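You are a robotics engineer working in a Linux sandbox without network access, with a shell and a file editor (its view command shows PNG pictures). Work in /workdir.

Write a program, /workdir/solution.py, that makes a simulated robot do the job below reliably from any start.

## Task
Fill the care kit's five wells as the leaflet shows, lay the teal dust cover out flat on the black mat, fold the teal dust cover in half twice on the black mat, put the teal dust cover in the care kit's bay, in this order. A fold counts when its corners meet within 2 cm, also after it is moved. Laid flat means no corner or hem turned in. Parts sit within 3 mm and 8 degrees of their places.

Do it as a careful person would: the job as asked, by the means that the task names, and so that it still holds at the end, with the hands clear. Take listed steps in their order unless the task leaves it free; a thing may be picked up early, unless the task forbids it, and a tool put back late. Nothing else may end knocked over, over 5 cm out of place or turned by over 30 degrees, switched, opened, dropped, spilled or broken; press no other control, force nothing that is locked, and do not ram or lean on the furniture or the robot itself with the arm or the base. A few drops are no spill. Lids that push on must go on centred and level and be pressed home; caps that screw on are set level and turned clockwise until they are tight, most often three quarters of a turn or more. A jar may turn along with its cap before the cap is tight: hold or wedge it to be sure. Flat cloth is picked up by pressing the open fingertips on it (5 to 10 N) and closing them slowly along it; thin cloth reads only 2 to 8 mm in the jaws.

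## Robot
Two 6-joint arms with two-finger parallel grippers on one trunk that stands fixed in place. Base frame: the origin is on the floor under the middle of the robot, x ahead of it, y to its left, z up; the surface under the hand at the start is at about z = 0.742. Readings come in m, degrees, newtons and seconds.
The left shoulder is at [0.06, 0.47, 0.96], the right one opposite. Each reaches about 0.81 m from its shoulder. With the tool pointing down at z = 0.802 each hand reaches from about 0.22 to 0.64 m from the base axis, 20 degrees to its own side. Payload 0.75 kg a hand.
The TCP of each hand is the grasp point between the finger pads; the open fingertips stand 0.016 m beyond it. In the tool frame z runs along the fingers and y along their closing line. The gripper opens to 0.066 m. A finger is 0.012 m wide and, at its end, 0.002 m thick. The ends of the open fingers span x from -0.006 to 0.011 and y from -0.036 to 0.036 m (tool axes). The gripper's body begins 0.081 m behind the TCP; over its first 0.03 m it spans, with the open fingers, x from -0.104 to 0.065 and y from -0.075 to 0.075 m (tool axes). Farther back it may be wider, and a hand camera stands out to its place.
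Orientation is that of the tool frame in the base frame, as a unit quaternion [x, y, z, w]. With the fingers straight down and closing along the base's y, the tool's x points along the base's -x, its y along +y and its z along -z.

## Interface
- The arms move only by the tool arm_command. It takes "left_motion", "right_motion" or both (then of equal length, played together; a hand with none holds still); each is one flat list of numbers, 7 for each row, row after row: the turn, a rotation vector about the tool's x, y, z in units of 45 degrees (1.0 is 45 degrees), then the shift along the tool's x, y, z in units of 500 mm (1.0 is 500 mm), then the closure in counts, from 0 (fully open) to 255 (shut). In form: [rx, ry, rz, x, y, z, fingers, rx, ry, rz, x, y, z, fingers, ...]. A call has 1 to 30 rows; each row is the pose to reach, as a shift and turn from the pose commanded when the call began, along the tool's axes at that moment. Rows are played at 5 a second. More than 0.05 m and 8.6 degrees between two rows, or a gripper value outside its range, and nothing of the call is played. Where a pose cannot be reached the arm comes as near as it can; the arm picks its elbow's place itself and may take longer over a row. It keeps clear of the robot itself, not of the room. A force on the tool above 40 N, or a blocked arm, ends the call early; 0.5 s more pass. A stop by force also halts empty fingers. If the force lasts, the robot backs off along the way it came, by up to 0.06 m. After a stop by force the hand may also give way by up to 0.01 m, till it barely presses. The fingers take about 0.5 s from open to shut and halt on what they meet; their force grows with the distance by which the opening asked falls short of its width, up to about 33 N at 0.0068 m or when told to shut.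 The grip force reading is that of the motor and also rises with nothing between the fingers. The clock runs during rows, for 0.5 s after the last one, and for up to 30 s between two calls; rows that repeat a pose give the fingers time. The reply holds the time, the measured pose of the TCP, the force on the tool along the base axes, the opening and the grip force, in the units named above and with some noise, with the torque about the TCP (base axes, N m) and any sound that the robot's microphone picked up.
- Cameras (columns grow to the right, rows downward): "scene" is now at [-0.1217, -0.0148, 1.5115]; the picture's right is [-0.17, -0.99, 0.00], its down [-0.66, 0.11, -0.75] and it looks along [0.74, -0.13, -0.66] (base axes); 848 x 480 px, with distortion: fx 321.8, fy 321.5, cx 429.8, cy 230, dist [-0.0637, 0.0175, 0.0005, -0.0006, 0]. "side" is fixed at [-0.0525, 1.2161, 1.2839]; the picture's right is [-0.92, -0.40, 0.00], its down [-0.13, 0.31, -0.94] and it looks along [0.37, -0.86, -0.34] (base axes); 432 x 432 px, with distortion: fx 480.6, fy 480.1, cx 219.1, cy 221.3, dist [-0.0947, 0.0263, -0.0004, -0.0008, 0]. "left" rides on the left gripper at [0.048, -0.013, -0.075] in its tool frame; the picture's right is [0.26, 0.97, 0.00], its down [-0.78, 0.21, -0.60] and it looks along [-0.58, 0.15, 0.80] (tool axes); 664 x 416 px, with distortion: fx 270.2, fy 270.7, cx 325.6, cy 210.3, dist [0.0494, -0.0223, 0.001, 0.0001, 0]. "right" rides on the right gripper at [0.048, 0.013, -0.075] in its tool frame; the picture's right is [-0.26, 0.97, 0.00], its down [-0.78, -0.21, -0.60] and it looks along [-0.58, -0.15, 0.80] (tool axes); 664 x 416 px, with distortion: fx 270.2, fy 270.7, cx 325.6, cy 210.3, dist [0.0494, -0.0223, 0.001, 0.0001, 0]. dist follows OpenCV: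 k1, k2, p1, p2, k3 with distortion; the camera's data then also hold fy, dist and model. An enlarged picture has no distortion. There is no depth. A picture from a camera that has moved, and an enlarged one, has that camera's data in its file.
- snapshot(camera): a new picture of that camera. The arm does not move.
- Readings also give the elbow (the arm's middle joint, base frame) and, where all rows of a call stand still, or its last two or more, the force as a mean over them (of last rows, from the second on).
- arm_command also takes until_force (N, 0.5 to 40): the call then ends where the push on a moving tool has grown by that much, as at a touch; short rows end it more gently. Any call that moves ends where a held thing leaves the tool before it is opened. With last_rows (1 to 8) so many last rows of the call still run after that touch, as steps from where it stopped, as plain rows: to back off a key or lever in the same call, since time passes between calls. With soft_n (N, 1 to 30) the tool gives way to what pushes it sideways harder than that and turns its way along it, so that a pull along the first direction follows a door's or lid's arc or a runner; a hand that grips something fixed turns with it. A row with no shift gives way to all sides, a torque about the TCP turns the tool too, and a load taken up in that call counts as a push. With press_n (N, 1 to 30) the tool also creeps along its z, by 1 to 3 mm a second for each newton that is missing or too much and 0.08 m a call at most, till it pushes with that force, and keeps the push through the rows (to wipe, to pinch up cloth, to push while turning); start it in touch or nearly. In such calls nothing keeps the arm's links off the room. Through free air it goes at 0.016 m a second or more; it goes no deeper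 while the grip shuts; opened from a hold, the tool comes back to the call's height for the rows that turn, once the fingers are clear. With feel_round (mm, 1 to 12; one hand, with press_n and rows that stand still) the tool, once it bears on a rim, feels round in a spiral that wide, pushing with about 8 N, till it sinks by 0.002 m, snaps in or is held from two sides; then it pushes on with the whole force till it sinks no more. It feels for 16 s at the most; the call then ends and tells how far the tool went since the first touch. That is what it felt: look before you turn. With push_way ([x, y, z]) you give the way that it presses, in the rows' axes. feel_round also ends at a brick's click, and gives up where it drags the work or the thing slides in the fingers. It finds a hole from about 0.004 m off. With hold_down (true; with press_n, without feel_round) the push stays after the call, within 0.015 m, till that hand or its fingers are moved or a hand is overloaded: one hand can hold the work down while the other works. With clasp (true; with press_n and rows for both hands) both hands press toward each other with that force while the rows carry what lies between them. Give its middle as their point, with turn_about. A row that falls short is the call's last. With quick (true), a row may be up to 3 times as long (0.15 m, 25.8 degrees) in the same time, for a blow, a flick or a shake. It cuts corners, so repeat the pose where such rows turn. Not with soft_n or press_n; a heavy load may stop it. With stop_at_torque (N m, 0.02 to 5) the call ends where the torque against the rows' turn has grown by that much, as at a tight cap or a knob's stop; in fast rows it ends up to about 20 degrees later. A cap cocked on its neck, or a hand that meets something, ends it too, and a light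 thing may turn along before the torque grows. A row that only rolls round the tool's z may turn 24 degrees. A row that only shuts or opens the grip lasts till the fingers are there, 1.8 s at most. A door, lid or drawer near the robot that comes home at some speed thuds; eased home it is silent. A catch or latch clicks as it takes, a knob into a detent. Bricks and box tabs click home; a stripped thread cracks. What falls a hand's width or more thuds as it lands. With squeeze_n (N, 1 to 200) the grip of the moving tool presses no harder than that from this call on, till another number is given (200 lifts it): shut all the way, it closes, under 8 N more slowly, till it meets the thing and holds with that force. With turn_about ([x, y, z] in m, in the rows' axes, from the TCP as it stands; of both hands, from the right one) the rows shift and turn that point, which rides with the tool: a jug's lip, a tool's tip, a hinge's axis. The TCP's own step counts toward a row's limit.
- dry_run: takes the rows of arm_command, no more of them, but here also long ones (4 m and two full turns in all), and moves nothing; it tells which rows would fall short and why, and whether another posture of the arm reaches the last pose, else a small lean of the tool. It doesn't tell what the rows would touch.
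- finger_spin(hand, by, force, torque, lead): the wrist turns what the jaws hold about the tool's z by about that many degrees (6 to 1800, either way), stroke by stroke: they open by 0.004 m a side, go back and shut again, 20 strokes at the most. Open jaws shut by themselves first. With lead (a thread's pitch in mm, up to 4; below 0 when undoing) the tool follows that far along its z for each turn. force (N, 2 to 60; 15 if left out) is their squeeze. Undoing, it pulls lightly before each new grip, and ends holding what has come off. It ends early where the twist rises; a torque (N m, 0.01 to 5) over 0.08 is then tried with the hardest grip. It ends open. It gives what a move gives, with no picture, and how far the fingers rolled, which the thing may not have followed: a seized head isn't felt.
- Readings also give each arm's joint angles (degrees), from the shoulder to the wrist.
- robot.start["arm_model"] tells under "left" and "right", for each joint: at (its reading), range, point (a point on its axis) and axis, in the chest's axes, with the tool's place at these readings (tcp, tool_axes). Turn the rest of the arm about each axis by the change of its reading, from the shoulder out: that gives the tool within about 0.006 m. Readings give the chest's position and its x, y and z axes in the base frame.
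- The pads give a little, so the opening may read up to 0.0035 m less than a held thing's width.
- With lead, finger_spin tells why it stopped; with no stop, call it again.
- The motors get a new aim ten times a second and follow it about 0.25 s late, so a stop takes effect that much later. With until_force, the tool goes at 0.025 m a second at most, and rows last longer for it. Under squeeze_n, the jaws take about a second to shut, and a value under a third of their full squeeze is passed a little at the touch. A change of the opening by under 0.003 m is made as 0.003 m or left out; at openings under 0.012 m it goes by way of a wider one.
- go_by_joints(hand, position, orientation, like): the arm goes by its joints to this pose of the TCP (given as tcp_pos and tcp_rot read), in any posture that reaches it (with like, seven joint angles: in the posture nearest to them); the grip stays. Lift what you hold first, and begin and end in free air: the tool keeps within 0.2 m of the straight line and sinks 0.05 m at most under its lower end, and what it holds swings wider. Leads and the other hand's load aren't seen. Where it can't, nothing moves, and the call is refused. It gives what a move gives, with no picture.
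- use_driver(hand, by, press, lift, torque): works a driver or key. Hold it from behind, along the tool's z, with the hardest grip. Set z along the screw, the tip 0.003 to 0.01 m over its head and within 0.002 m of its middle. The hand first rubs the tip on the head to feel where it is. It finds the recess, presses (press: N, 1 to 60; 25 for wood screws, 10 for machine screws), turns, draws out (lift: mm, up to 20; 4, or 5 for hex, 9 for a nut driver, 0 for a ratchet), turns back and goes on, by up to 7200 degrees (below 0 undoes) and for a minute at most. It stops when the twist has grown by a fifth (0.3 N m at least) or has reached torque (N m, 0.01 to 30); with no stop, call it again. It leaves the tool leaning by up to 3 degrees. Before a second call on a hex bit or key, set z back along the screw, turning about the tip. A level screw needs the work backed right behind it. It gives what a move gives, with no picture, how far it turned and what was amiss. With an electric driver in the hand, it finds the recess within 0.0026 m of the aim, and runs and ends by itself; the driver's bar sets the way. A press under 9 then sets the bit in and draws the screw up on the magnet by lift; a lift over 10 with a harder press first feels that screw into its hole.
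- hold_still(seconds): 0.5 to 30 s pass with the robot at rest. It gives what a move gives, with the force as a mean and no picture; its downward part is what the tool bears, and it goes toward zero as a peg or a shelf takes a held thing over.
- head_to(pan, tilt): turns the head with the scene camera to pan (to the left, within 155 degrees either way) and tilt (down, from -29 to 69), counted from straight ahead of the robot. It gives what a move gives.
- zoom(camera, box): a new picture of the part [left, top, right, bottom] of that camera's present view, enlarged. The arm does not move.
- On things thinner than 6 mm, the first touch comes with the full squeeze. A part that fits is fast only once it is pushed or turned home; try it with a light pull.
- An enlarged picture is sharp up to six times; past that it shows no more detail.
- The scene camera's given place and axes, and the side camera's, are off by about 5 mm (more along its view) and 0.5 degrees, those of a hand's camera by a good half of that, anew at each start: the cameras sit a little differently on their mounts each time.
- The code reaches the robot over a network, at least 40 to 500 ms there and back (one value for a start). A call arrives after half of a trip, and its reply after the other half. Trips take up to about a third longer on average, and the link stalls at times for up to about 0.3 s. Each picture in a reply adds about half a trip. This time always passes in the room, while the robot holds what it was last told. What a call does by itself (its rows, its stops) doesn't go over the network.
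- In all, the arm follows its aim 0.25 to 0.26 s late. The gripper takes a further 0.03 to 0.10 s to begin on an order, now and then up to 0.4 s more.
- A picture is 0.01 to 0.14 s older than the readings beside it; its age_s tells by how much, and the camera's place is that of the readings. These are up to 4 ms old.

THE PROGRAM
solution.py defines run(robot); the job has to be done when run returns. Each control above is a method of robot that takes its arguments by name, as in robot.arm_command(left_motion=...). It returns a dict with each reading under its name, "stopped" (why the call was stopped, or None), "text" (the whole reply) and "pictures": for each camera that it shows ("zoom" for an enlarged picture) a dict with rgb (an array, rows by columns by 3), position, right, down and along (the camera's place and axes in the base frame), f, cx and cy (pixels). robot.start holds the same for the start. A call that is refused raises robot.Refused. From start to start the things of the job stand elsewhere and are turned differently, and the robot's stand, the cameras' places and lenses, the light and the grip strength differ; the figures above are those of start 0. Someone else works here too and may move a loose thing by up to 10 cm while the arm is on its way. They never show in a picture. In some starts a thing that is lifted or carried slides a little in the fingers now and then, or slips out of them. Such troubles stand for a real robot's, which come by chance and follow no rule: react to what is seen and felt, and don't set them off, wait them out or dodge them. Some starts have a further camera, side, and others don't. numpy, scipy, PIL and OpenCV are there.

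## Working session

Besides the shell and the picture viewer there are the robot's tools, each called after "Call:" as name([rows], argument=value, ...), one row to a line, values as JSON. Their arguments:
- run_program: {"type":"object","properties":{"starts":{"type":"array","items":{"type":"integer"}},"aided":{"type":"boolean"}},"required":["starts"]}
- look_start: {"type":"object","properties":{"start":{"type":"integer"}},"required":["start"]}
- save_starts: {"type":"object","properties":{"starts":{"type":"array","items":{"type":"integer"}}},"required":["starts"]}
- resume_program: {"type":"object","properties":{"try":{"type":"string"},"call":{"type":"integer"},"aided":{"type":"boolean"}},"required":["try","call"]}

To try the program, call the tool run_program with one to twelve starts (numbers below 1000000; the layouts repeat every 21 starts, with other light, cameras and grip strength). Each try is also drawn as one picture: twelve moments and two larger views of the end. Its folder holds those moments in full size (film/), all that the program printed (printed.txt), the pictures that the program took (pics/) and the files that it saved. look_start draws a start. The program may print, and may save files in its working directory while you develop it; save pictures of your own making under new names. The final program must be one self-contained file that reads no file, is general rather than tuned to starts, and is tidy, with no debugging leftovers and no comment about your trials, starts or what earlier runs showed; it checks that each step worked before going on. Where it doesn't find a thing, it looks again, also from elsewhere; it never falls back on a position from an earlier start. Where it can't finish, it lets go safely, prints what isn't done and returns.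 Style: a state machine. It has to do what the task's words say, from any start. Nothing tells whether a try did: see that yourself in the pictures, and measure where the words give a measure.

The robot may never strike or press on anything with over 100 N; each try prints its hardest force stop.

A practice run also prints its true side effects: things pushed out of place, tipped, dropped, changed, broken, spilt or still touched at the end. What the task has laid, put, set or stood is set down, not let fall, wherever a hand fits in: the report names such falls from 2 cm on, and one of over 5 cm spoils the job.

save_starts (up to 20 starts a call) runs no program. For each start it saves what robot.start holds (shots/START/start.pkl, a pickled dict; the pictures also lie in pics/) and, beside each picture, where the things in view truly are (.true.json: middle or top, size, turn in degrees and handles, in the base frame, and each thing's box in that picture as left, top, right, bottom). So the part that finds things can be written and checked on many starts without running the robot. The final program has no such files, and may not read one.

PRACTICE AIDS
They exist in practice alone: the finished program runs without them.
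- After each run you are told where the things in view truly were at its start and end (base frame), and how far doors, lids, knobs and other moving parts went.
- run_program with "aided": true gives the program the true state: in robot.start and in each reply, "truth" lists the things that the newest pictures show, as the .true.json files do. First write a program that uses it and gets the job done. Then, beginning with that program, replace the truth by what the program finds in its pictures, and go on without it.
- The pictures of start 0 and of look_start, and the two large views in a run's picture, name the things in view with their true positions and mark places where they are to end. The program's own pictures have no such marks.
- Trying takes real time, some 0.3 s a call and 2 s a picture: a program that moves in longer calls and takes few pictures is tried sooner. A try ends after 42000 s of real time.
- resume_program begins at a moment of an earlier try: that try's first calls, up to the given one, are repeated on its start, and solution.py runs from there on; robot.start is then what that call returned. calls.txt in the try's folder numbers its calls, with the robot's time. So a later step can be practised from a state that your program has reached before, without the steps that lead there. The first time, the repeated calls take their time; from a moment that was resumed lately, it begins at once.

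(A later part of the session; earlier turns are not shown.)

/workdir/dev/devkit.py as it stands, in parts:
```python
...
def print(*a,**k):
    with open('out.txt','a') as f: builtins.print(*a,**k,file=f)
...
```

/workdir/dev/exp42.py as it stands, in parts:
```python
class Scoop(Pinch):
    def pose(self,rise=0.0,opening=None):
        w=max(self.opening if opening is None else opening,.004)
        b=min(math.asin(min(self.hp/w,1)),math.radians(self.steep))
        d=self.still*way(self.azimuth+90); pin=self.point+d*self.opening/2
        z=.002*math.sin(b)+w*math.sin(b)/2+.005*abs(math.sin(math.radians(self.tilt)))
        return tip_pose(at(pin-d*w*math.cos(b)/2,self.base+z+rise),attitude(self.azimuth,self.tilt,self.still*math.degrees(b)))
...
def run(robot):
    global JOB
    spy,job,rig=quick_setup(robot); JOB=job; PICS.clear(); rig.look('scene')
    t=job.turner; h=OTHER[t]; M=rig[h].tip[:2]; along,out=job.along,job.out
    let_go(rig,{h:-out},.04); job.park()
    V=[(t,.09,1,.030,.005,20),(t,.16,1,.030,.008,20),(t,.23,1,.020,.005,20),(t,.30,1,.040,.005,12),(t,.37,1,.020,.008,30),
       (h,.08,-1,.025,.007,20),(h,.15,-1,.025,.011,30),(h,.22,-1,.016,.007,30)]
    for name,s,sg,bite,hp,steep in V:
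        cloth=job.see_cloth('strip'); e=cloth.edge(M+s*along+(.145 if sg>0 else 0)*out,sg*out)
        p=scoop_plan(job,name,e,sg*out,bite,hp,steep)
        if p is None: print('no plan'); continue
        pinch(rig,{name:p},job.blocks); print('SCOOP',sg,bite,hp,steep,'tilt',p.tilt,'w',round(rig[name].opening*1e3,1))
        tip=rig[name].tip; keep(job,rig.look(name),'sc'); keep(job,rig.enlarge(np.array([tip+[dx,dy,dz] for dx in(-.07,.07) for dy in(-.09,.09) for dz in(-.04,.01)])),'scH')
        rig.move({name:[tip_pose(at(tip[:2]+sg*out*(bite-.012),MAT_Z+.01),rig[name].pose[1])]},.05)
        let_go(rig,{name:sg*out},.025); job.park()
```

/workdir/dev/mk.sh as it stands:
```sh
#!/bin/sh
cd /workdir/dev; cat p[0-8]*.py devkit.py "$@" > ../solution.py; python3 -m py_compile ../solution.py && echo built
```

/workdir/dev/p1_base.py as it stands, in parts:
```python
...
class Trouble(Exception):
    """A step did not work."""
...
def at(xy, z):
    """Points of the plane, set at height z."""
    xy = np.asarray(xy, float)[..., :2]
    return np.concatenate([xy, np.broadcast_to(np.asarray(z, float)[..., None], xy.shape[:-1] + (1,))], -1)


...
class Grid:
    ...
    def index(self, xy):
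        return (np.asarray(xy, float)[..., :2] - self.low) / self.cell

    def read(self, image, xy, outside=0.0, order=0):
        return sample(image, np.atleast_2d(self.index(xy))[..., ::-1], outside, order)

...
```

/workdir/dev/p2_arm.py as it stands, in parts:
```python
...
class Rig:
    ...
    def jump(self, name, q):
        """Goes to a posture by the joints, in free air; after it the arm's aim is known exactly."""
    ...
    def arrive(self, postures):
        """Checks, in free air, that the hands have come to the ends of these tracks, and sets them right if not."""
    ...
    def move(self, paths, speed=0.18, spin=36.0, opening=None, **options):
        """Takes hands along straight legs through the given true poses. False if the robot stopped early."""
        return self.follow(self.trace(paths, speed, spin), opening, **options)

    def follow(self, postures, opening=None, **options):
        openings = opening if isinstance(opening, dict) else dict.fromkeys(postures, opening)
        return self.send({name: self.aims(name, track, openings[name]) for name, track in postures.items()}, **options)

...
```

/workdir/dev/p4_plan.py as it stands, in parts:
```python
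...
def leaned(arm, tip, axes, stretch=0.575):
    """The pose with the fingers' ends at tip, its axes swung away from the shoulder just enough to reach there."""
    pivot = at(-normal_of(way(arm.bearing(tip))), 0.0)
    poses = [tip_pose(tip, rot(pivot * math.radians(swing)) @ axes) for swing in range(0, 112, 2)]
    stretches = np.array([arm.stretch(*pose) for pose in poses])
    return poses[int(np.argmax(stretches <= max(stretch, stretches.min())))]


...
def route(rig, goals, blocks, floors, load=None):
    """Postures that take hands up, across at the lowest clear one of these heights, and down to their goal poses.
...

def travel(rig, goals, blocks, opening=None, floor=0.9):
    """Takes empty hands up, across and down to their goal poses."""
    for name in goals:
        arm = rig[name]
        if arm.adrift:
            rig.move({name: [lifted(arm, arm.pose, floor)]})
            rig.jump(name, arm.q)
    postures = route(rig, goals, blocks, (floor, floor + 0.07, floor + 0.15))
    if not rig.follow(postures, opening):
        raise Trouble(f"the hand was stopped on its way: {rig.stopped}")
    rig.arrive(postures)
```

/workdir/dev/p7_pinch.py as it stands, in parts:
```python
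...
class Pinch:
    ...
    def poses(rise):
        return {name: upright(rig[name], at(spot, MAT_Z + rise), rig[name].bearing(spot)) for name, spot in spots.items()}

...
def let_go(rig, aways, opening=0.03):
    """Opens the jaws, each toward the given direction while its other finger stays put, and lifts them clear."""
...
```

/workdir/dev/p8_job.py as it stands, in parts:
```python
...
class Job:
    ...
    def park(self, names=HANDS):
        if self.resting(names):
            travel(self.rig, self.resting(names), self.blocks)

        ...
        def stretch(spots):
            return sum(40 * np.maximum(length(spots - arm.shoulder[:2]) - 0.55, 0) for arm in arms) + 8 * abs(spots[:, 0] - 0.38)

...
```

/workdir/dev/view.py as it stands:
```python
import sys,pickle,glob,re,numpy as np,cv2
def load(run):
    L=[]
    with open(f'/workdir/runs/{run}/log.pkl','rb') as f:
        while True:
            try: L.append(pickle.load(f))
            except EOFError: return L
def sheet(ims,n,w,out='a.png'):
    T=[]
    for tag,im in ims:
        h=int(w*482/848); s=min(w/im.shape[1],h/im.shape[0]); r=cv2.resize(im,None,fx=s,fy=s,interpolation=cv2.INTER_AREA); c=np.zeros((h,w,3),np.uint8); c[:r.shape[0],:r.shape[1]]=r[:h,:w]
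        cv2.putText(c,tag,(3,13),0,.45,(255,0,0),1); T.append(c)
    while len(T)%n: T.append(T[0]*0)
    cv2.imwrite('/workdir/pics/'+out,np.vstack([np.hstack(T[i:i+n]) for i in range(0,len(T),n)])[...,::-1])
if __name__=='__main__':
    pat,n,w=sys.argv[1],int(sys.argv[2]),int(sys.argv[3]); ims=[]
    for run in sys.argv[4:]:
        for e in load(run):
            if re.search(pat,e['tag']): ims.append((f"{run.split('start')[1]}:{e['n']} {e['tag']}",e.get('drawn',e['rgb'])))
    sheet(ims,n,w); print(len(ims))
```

```bash
cd /workdir/dev && cat p6_cloth.py
```

```text
# ---------------------------------------------------------------- seeing the cloth

CLOTH = np.array([0.30, 0.44])  # along x and y, once it is laid out
STRIP, PACKET = CLOTH / [2, 1], CLOTH / 2
HEM_SPAN, DIAGONAL_SPAN = 0.422, 0.485  # between two pinches, when the cloth is taut
CLOTH_Z = MAT_Z + 0.0012

Tip = collections.namedtuple("Tip", "point inward angle clutter")


def teal(camera):
    """Mask of the cloth's colour."""
    red, green, blue = cv2.split(cv2.GaussianBlur(camera.rgb.astype(np.float32), (0, 0), 0.8))
    cyan = np.minimum(green, blue)
    return (cyan - red > 0.24 * cyan + 4) & (abs(green - blue) < 0.55 * (np.maximum(green, blue) - red))


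def dark_lines(camera, mask):
    """The thin shadows that hems and folds throw on the cloth below them, from 0 to 1."""
    value = cv2.GaussianBlur(np.log(camera.rgb[..., 1:].astype(np.float32).mean(2) + 3), (0, 0), 1.0)
    xx, yy, xy = (cv2.Sobel(value, -1, dx, dy, ksize=3) / 4 for dx, dy in ((2, 0), (0, 2), (1, 1)))
    ridge = (xx + yy) / 2 + np.hypot((xx - yy) / 2, xy)
    within = cv2.erode(mask.astype(np.uint8), np.ones((5, 5), np.uint8)) > 0
    grain = max(float(np.median(ridge[within])), 0.002) if within.any() else 1.0
    return cv2.dilate(np.clip(ridge / (3 * grain) - 1, 0, 1) * within, np.ones((3, 3), np.uint8))


class Outline:
    """The cloth's silhouette and the lines within it, laid onto the mat's plane."""

    def __init__(self, camera, contour, z):
        self.cut_off = bool(((contour < 2) | (contour > camera.size - 3)).any())
        points = camera.ground(ndimage.gaussian_filter1d(contour, 1.0, axis=0, mode="wrap"), z)[:, :2]
        if cv2.contourArea(points.astype(np.float32), True) < 0:
            points = points[::-1]
        closed = np.vstack([points, points[:1]])
        run = np.r_[0, np.cumsum(length(np.diff(closed, axis=0)))]
        marks = np.arange(0, run[-1], 0.001)
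        self.points = np.c_[np.interp(marks, run, closed[:, 0]), np.interp(marks, run, closed[:, 1])]
        self.area = cv2.contourArea(points.astype(np.float32))
        self.grid = Grid(points.min(0) - 0.06, points.max(0) + 0.06, 0.001)
        self.mask = self.grid.fill(points)
        self.centre = self.grid.xy[self.mask].mean(0)
        self.depth = self.grid.cell * (ndimage.distance_transform_edt(self.mask) - ndimage.distance_transform_edt(~self.mask))
        seen = cv2.fillPoly(np.zeros(camera.rgb.shape[:2], np.uint8), [contour.astype(np.int32)], 1)
        self.lines = self.grid.view(camera, z, dark_lines(camera, seen))
        self.tips = self.find_tips()

    def inside(self, xy):
        """How far inside the silhouette these points lie; below zero outside."""
        return self.grid.read(self.depth, xy, -0.06, 1)

    def find_tips(self):
        """The places where the silhouette comes to a point."""
        def opening_angle(reach):
            ahead, behind = (np.roll(self.points, k, 0) - self.points for k in (-reach, reach))
            angle = np.arctan2((normal_of(ahead) * behind).sum(1), (ahead * behind).sum(1)) % (2 * np.pi)
            return np.degrees(angle), unit(unit(ahead) + unit(behind))

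        wide, inward = opening_angle(25)
        angle = 0.6 * wide + 0.4 * opening_angle(8)[0]
        tips = []
        for i in np.flatnonzero((angle == ndimage.minimum_filter1d(angle, 51, mode="wrap")) & (angle < 150)):
            near = self.mask & (length(self.grid.xy - self.points[i]) < 0.035)
            tips.append(Tip(self.points[i], inward[i], angle[i], float(self.lines[near].mean()) if near.any() else 1.0))
        return tips

    def hem_between(self, start, end):
        """The likeliest hem from one point to another: the share of it that shows, and its length."""
        along, offsets = np.linspace(start, end, int(length(end - start) / 0.004)), np.arange(-0.06, 0.0601, 0.002)
        step = length(along[1] - along[0])
        places = along[:, None] + offsets[:, None] * normal_of(unit(end - start))
        shows = np.maximum(self.grid.read(self.lines, places, 0.0, 1), abs(self.inside(places)) < 0.003)
        moves = np.arange(-2, 3)
        detour = 2 * (np.hypot(1, moves * 0.002 / step) - 1)
        cost, origins = abs(offsets) * 1000, []
        for row in shows[1:]:
            options = np.array([np.roll(np.r_[cost, [1e3] * 2], move)[:-2] for move in moves]) + detour[:, None]
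            origins.append(moves[options.argmin(0)])
            cost = options.min(0) + 1 - row
        path = [int(np.argmin(cost + abs(offsets) * 1000))]
        for origin in reversed(origins):
            path.append(path[-1] - origin[path[-1]])
        path = np.array(path[::-1])
        rise = np.diff(ndimage.gaussian_filter1d(offsets[path], 2, mode="nearest"))
        return float(shows[np.arange(len(path)), path].mean()), float(np.hypot(step, rise).sum())

    def long_hems(self):
        """Pairs of tips that look like the ends of a long hem, as (doubt, left tip, right tip), best first."""
        found = []
        for one, two in itertools.combinations([tip for tip in self.tips if tip.angle < 135], 2):
            if CLOTH[1] - 0.09 < length(one.point - two.point) < CLOTH[1] + 0.025:
                share, span = self.hem_between(one.point, two.point)
                ends = sum(2 * tip.clutter + max(0.0, tip.angle - 100) / 100 for tip in (one, two))
                far_side = (one.point[0] + two.point[0]) / 2 > self.centre[0] + 0.02
                doubt = 4 * (1 - share) + 20 * max(0.0, abs(span - CLOTH[1] + 0.005) - 0.01) + ends + 0.3 * far_side
                found.append((doubt, *sorted((one, two), key=lambda tip: -tip.point[1])))
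        return sorted(found, key=lambda hem: hem[0])

    def box(self):
        """Corners of the tightest rectangle: near left, far left, far right, near right."""
        corners = cv2.boxPoints(cv2.minAreaRect(self.points.astype(np.float32))).astype(float)
        return corners[[np.argmax(corners @ way(direction)) for direction in (135, 45, -45, -135)]]

    def rectangle(self):
        """Middle of the tightest rectangle, the direction of its long sides, and its width and length."""
        middle, sides, turn = cv2.minAreaRect(self.points.astype(np.float32))
        return np.array(middle), way(turn if sides[0] > sides[1] else turn + 90), np.sort(sides)

    def edge(self, point, direction):
        """Where the silhouette ends along the direction, near this point."""
        steps = np.arange(-0.05, 0.05, 0.0005)
        within = steps[self.inside(point + steps[:, None] * direction) > 0]
        if not len(within):
            raise Trouble("the dust cover does not lie as it should")
        return point + direction * within.max()

    def corners(self):
        """The silhouette's outermost points toward the corners of its box."""
        box = self.box()
        outward = unit(box - np.roll(box, 1, 0)) + unit(box - np.roll(box, -1, 0))
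        return self.points[np.argmax(self.points @ outward.T, 0)]

    def hem_corners(self):
        """The corners as the hems near them point to them; a curled tip does not mislead here."""
        box = self.box()
        ways = np.stack([unit(box - np.roll(box, turn, 0)) for turn in (1, -1)], 1)
        return np.array([sum(out * (self.edge(corner - 0.055 * other, out) @ out) for out, other in (pair, pair[::-1]))
                         for corner, pair in zip(self.corners(), ways)])

    def outer_corner(self, near, along, out):
        """Where the outermost of the stacked hems meet, near this point; along and out are their outward ways."""
        end = self.edge(near - 0.04 * out, along) @ along
        flank = self.points[(abs(self.points @ along - end + 0.012) < 0.02) & (abs((self.points - near) @ out) < 0.06)]
        if not len(flank):
            raise Trouble("the dust cover does not lie as it should")
        return along * end + out * (flank @ out).max()

    def tip_at(self, point):
        near = self.grid.xy[self.mask & (length(self.grid.xy - point) < 0.035)]
        return Tip(point, unit(near.mean(0) - point), 360 * len(near) * self.grid.cell ** 2 / (math.pi * 0.035 ** 2), 0.0)

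    def bite(self, spot, jaw_way, widest):
        """Middle and opening of jaws that close through the spot: astride the cloth, or else across its nearer edge."""
        steps, direction = np.arange(-0.06, 0.0601, 0.001), way(jaw_way)
        lines = spot + steps[:, None, None] * direction + np.array([[-0.006], [0.0], [0.006]]) * normal_of(direction)
        free = (self.inside(lines) < 0).all(1)
        low, high = max(steps[free & (steps < 0)], default=-0.06), min(steps[free & (steps > 0)], default=0.06)
        if high - low < 0.052:
            return spot + direction * (low + high) / 2, min(high - low + 0.018, 0.064)
        edge, sign = (low, 1) if -low < high else (high, -1)
        return spot + direction * (edge + sign * (widest / 2 - 0.007)), widest


def find_cloth(camera, z=CLOTH_Z):
    mask = cv2.morphologyEx(teal(camera).astype(np.uint8), cv2.MORPH_OPEN, np.ones((2, 2), np.uint8))
    mask = cv2.morphologyEx(mask, cv2.MORPH_CLOSE, np.ones((3, 3), np.uint8))
    contours = [c[:, 0].astype(float) for c in cv2.findContours(mask, cv2.RETR_EXTERNAL, cv2.CHAIN_APPROX_NONE)[0]
                if len(c) > 20]
    contours = [c for c in contours if (camera.ray(c)[:, 2] < -0.2).all() and camera.ground(c, z)[:, 0].min() < 0.8]
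    if not contours:
        return None
    outline = Outline(camera, max(contours, key=lambda c: cv2.contourArea(c.astype(np.float32))), z)
    return outline if outline.area > 0.003 else None
```

```bash
cd /workdir/dev && python3 - <<'E'
s=open('p4_plan.py').read()
old=s[s.index('def travel('):]
new='''def travel(rig, goals, blocks, opening=None, floor=0.9):
    """Takes empty hands up, across and down to their goal poses."""
    for _ in range(3):
        for name in goals:
            arm = rig[name]
            if arm.adrift:
                tip = at(arm.tip, max(arm.tip[2], floor))
                rig.move({name: [leaned(arm, tip, arm.pose[1])]})
                rig.jump(name, arm.q)
        postures = route(rig, goals, blocks, (floor, floor + 0.07, floor + 0.15))
        if rig.follow(postures, opening):
            return rig.arrive(postures)
    raise Trouble(f"the hand was stopped on its way: {rig.stopped}")
'''
open('p4_plan.py','w').write(s.replace(old,new))
s=open('exp42.py').read()
s=s.replace("let_go(rig,{h:-out},.04); job.park()","print('stretch',rig[t].stretch(*rig[t].pose),rig[t].tip,rig[t].q,rig[t].force); rig.move({t:[leaned(rig[t],rig[t].tip+[-.12,0,.06],rig[t].pose[1])]}); let_go(rig,{h:-out},.04); job.park()")
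open('exp42.py','w').write(s)
E
./mk.sh exp42.py
```

```text
built
```

Call:
resume_program(try="086_start2", call=73, aided=true)

```text
start 2: the program ran to its end; ended at 437 s after 106 calls; force stops 0; side effects: none; picture: runs/088_start2/film.png
truly, at the start (base frame, m): small grease tub middle [0.314, 0.096, 0.764], turned -86.0 degrees; oil dropper bottle middle [0.376, 0.255, 0.789], turned -178.0 degrees; spare tap tube middle [0.378, 0.164, 0.784], turned -102.0 degrees; push grease gun middle [0.469, 0.33, 0.789], turned 18.0 degrees; fuse vial middle [0.549, 0.128, 0.768], turned 152.0 degrees; teal dust cover middle [0.489, -0.123, 0.767], its own corners [[0.524, -0.077, 0.743], [0.592, -0.155, 0.743], [0.504, -0.099, 0.806], [0.324, -0.089, 0.743]], 21% lying open; black mat top [0.48, -0.18, 0.742], turned -90.0 degrees; care kit's bay top [0.515, -0.575, 0.744], turned -90.0 degrees; care kit case middle [0.482, -0.575, 0.757], turned -90.0 degrees; care kit leaflet middle [0.801, -0.129, 0.873], turned -92.0 degrees
truly, at the end (base frame, m): small grease tub middle [0.329, 0.293, 0.764], turned -87.0 degrees; oil dropper bottle middle [0.368, 0.301, 0.789], turned -163.0 degrees; spare tap tube middle [0.402, 0.273, 0.751], turned 106.0 degrees; push grease gun middle [0.469, 0.33, 0.789], turned 18.0 degrees; fuse vial middle [0.564, 0.285, 0.748], turned 152.0 degrees; teal dust cover middle [0.451, -0.123, 0.746], its own corners [[0.647, -0.236, 0.743], [0.635, -0.233, 0.743], [0.224, -0.144, 0.734], [0.235, -0.155, 0.75]], 48% lying open; black mat top [0.48, -0.18, 0.742], turned -90.0 degrees; care kit's bay top [0.515, -0.575, 0.744], turned -90.0 degrees; care kit case middle [0.482, -0.575, 0.757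], turned -90.0 degrees
```

```bash
cd /workdir/dev && grep -v '^SEE\|rect' ../runs/088_start2/out.txt | cut -c1-220 | tail -50; python3 view.py '^sc$' 3 560 088_start2
```

```text
resumed from (np.float64(0.0006999999999999611), '/workdir/runs/086_start2/ckpt_73.pkl')
stretch 0.5880034716516926 [ 0.6475 -0.0715  0.8142] [ 0.6098  1.1095  0.6264 -0.0753  0.7941  0.8517] [-1.3 -1.6 -8.6]
G strip     n83 t226 top 0.767 rel [[220, -35, 1], [205, -45, 2], [-217, 41, -19], [-210, 38, 12]] max 444 plan 444 sides [ 18 431  32 436] w [40.0, 39.8]
  PINCH right cost 0.58 [ 0.3215 -0.1687] w 0.039 az -12 tilt 0 (0, 2) 1
  down off [-0.5 -0.5 -0.2] n85 t233.6 r tip [ 0.321  -0.1691  0.7446]  F [ 2.4  2.  13.4] w 0.04 bank 7.31 tilt 0.11
  shut off [-0.7 -2.1  0.9] n86 t237.7 r tip [ 0.3244 -0.1536  0.7442]  F [-2.2 -6.   6.2] w 0.0025 bank 19.61 tilt 0.20
  lift off [-0.7 -0.6 -1.7] n88 t240.4 r tip [ 0.3244 -0.1521  0.7767]  F [ -2.3  -2.  -11. ] w 0.0018 bank 19.70 tilt 0.38
SCOOP 1 0.03 0.005 20 tilt 0 w 1.8
G strip     n95 t251 top 0.767 rel [[217, -33, 1], [203, -42, 3], [-215, 44, -10], [-206, 32, 7]] max 439 plan 439 sides [ 17 427  23 428] w [40.0, 24.8]
  PINCH right cost 0.44 [ 0.3901 -0.1827] w 0.039 az -12 tilt 0 (0, 2) 1
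  down off [-0.1 -0.6 -0. ] n97 t259.4 r tip [ 0.39   -0.1829  0.7464]  F [ 0.4 -1.7 12.8] w 0.04 bank 11.90 tilt 0.08
  shut off [-0.1 -2.2  0.2] n98 t263.5 r tip [ 0.3935 -0.1678  0.7436]  F [ 0.3 -2.2  5.6] w 0.0045 bank 19.72 tilt 0.29
  lift off [ 0.3 -0.7 -1. ] n100 t266.2 r tip [ 0.3941 -0.1662  0.7774]  F [  0.8  -0.7 -10.1] w 0.002 bank 19.88 tilt 0.01
SCOOP 1 0.03 0.008 20 tilt 0 w 2.0
G strip     n107 t276 top 0.768 rel [[217, -33, 1], [203, -42, 2], [-216, 44, -10], [-206, 32, 6]] max 440 plan 440 sides [ 17 428  22 428] w [40.0, 24.5]
  PINCH right cost 0.34 [ 0.4587 -0.1968] w 0.029 az -12 tilt 0 (0, 2) 1
  down off [-0.1 -0.3 -0.3] n109 t284.0 r tip [ 0.4586 -0.1969  0.7446]  F [-7.5 -6.4  9.7] w 0.0275 bank 9.96 tilt 0.10
  shut off [-0.5 -3.4  0.8] n110 t288.1 r tip [ 0.4607 -0.188   0.7441]  F [-5.7 -5.4  5.2] w 0.0047 bank 19.65 tilt 0.19
  lift off [-0.1 -0.4 -1.8] n112 t290.9 r tip [ 0.4611 -0.1849  0.7766]  F [ 0.2 -0.9 -9.7] w 0.0018 bank 19.66 tilt 0.49
SCOOP 1 0.02 0.005 20 tilt 0 w 1.8
G strip     n119 t301 top 0.768 rel [[217, -34, 1], [203, -42, 2], [-215, 45, -10], [-204, 32, 6]] max 439 plan 439 sides [ 17 427  23 426] w [40.0, 24.8]
  PINCH right cost 0.27 [ 0.5291 -0.2021] w 0.049 az -12 tilt 0 (0, 2) 1
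  down off [-0.4 -0.2 -0.1] n121 t308.4 r tip [ 0.5287 -0.2022  0.7446]  F [-18.5 -10.   11.3] w 0.0493 bank 5.81 tilt 0.03
  shut off [ 2.2 -6.8  2.9] n122 t312.5 r tip [ 0.536  -0.187   0.7457]  F [-10.7 -10.1   6. ] w 0.006 bank 11.54 tilt -0.02
  lift off [-0.6 -0.3 -1.7] n124 t315.1 r tip [ 0.5332 -0.1804  0.7761]  F [-1.5 -1.7 -9.7] w 0.0025 bank 11.52 tilt 0.09
SCOOP 1 0.04 0.005 12 tilt 0 w 2.5
G strip     n131 t326 top 0.768 rel [[213, -40, 1], [199, -40, 1], [-212, 46, -10], [-201, 33, 6]] max 434 plan 434 sides [ 14 420  23 420] w [40.0, 25.3]
  PINCH right cost 0.37 [ 0.5961 -0.2235] w 0.029 az -12 tilt 10 (0, 2) 1
  down off [ 0.2  0.2 -0.3] n133 t333.7 r tip [ 0.5964 -0.2227  0.7472]  F [-3.8 -2.7  9. ] w 0.0283 bank 16.14 tilt -9.74
  shut off [-0.5 -3.1 -0.2] n134 t338.6 r tip [ 0.5982 -0.2142  0.7446]  F [ 0.1 -2.2  2.8] w 0.003 bank 29.61 tilt -8.47
  lift off [-1.2 -0.6 -1.2] n136 t341.4 r tip [ 0.5975 -0.2117  0.7787]  F [ 6.5  1.3 -8.6] w 0.0015 bank 29.75 tilt -8.75
SCOOP 1 0.02 0.008 30 tilt 10 w 1.5
G strip     n143 t352 top 0.769 rel [[211, -41, 1], [200, -37, 1], [-212, 45, -10], [-201, 32, 6]] max 432 plan 432 sides [ 12 420  23 418] w [40.0, 24.5]
  PINCH left cost 0.38 [ 0.3397 -0.035 ] w 0.034 az -12 tilt 0 (2, 0) -1
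  down off [-0.6  0.3 -0.5] n145 t360.8 l tip [ 0.339  -0.0352  0.7454]  F [-4.8  7.   8.3] w 0.0343 bank -11.95 tilt 0.09
  shut off [ 2.   3.  -0.3] n146 t364.9 l tip [ 0.3385 -0.0467  0.743 ]  F [-3.   8.2  2.5] w 0.0022 bank -19.52 tilt 0.22
  lift off [ 0.6 -0.6  0.4] n148 t367.7 l tip [ 0.3372 -0.0504  0.7787]  F [-0.4  1.2 -8.6] w 0.002 bank -19.72 tilt 0.01
SCOOP -1 0.025 0.007 20 tilt 0 w 2.0
G strip     n155 t379 top 0.769 rel [[212, -42, 1], [201, -38, 1], [-211, 46, -10], [-201, 35, 6]] max 432 plan 432 sides [ 12 421  22 420] w [25.0, 24.5]
  PINCH left cost 0.97 [ 0.4084 -0.0486] w 0.034 az -12 tilt 20 (2, 0) -1
  down off [-0.4  1.4 -0.5] n157 t388.2 l tip [ 0.4077 -0.048   0.7493]  F [-5.9  9.4 12.3] w 0.034 bank -18.49 tilt -18.72
  shut off [1.9 2.9 0.5] n158 t392.3 l tip [ 0.407  -0.0606  0.7461]  F [ 2.5 -0.5  2.6] w 0.0027 bank -29.77 tilt -16.95
  lift off [ 0.3 -0.2  1.1] n160 t395.0 l tip [ 0.4056 -0.0637  0.7818]  F [ 11.9 -14.8  -8.9] w 0.002 bank -29.98 tilt -17.35
SCOOP -1 0.025 0.011 30 tilt 20 w 2.0
G strip     n167 t407 top 0.770 rel [[212, -44, 1], [200, -41, 1], [-211, 48, -8], [-200, 37, 8]] max 433 plan 433 sides [ 12 421  22 420] w [25.0, 24.5]
  PINCH left cost 3.36 [ 0.4784 -0.0558] w 0.025 az -12 tilt 34 (2, 0) -1
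  down off [-0.3  0.6 -0.2] n170 t417.4 l tip [ 0.478  -0.0557  0.7487]  F [-10.9  15.   13.2] w 0.0253 bank -16.01 tilt -32.54
  shut off [1.8 2.4 0.5] n171 t421.6 l tip [ 0.478  -0.0639  0.7473]  F [-1.3  1.8  4. ] w 0.0035 bank -29.92 tilt -28.78
  lift off [-1.2 -0.  -1. ] n173 t424.3 l tip [ 0.4749 -0.0664  0.7807]  F [ 10.6 -15.9  -9.3] w 0.0018 bank -29.84 tilt -28.75
SCOOP -1 0.016 0.007 30 tilt 34 w 1.8
8
```

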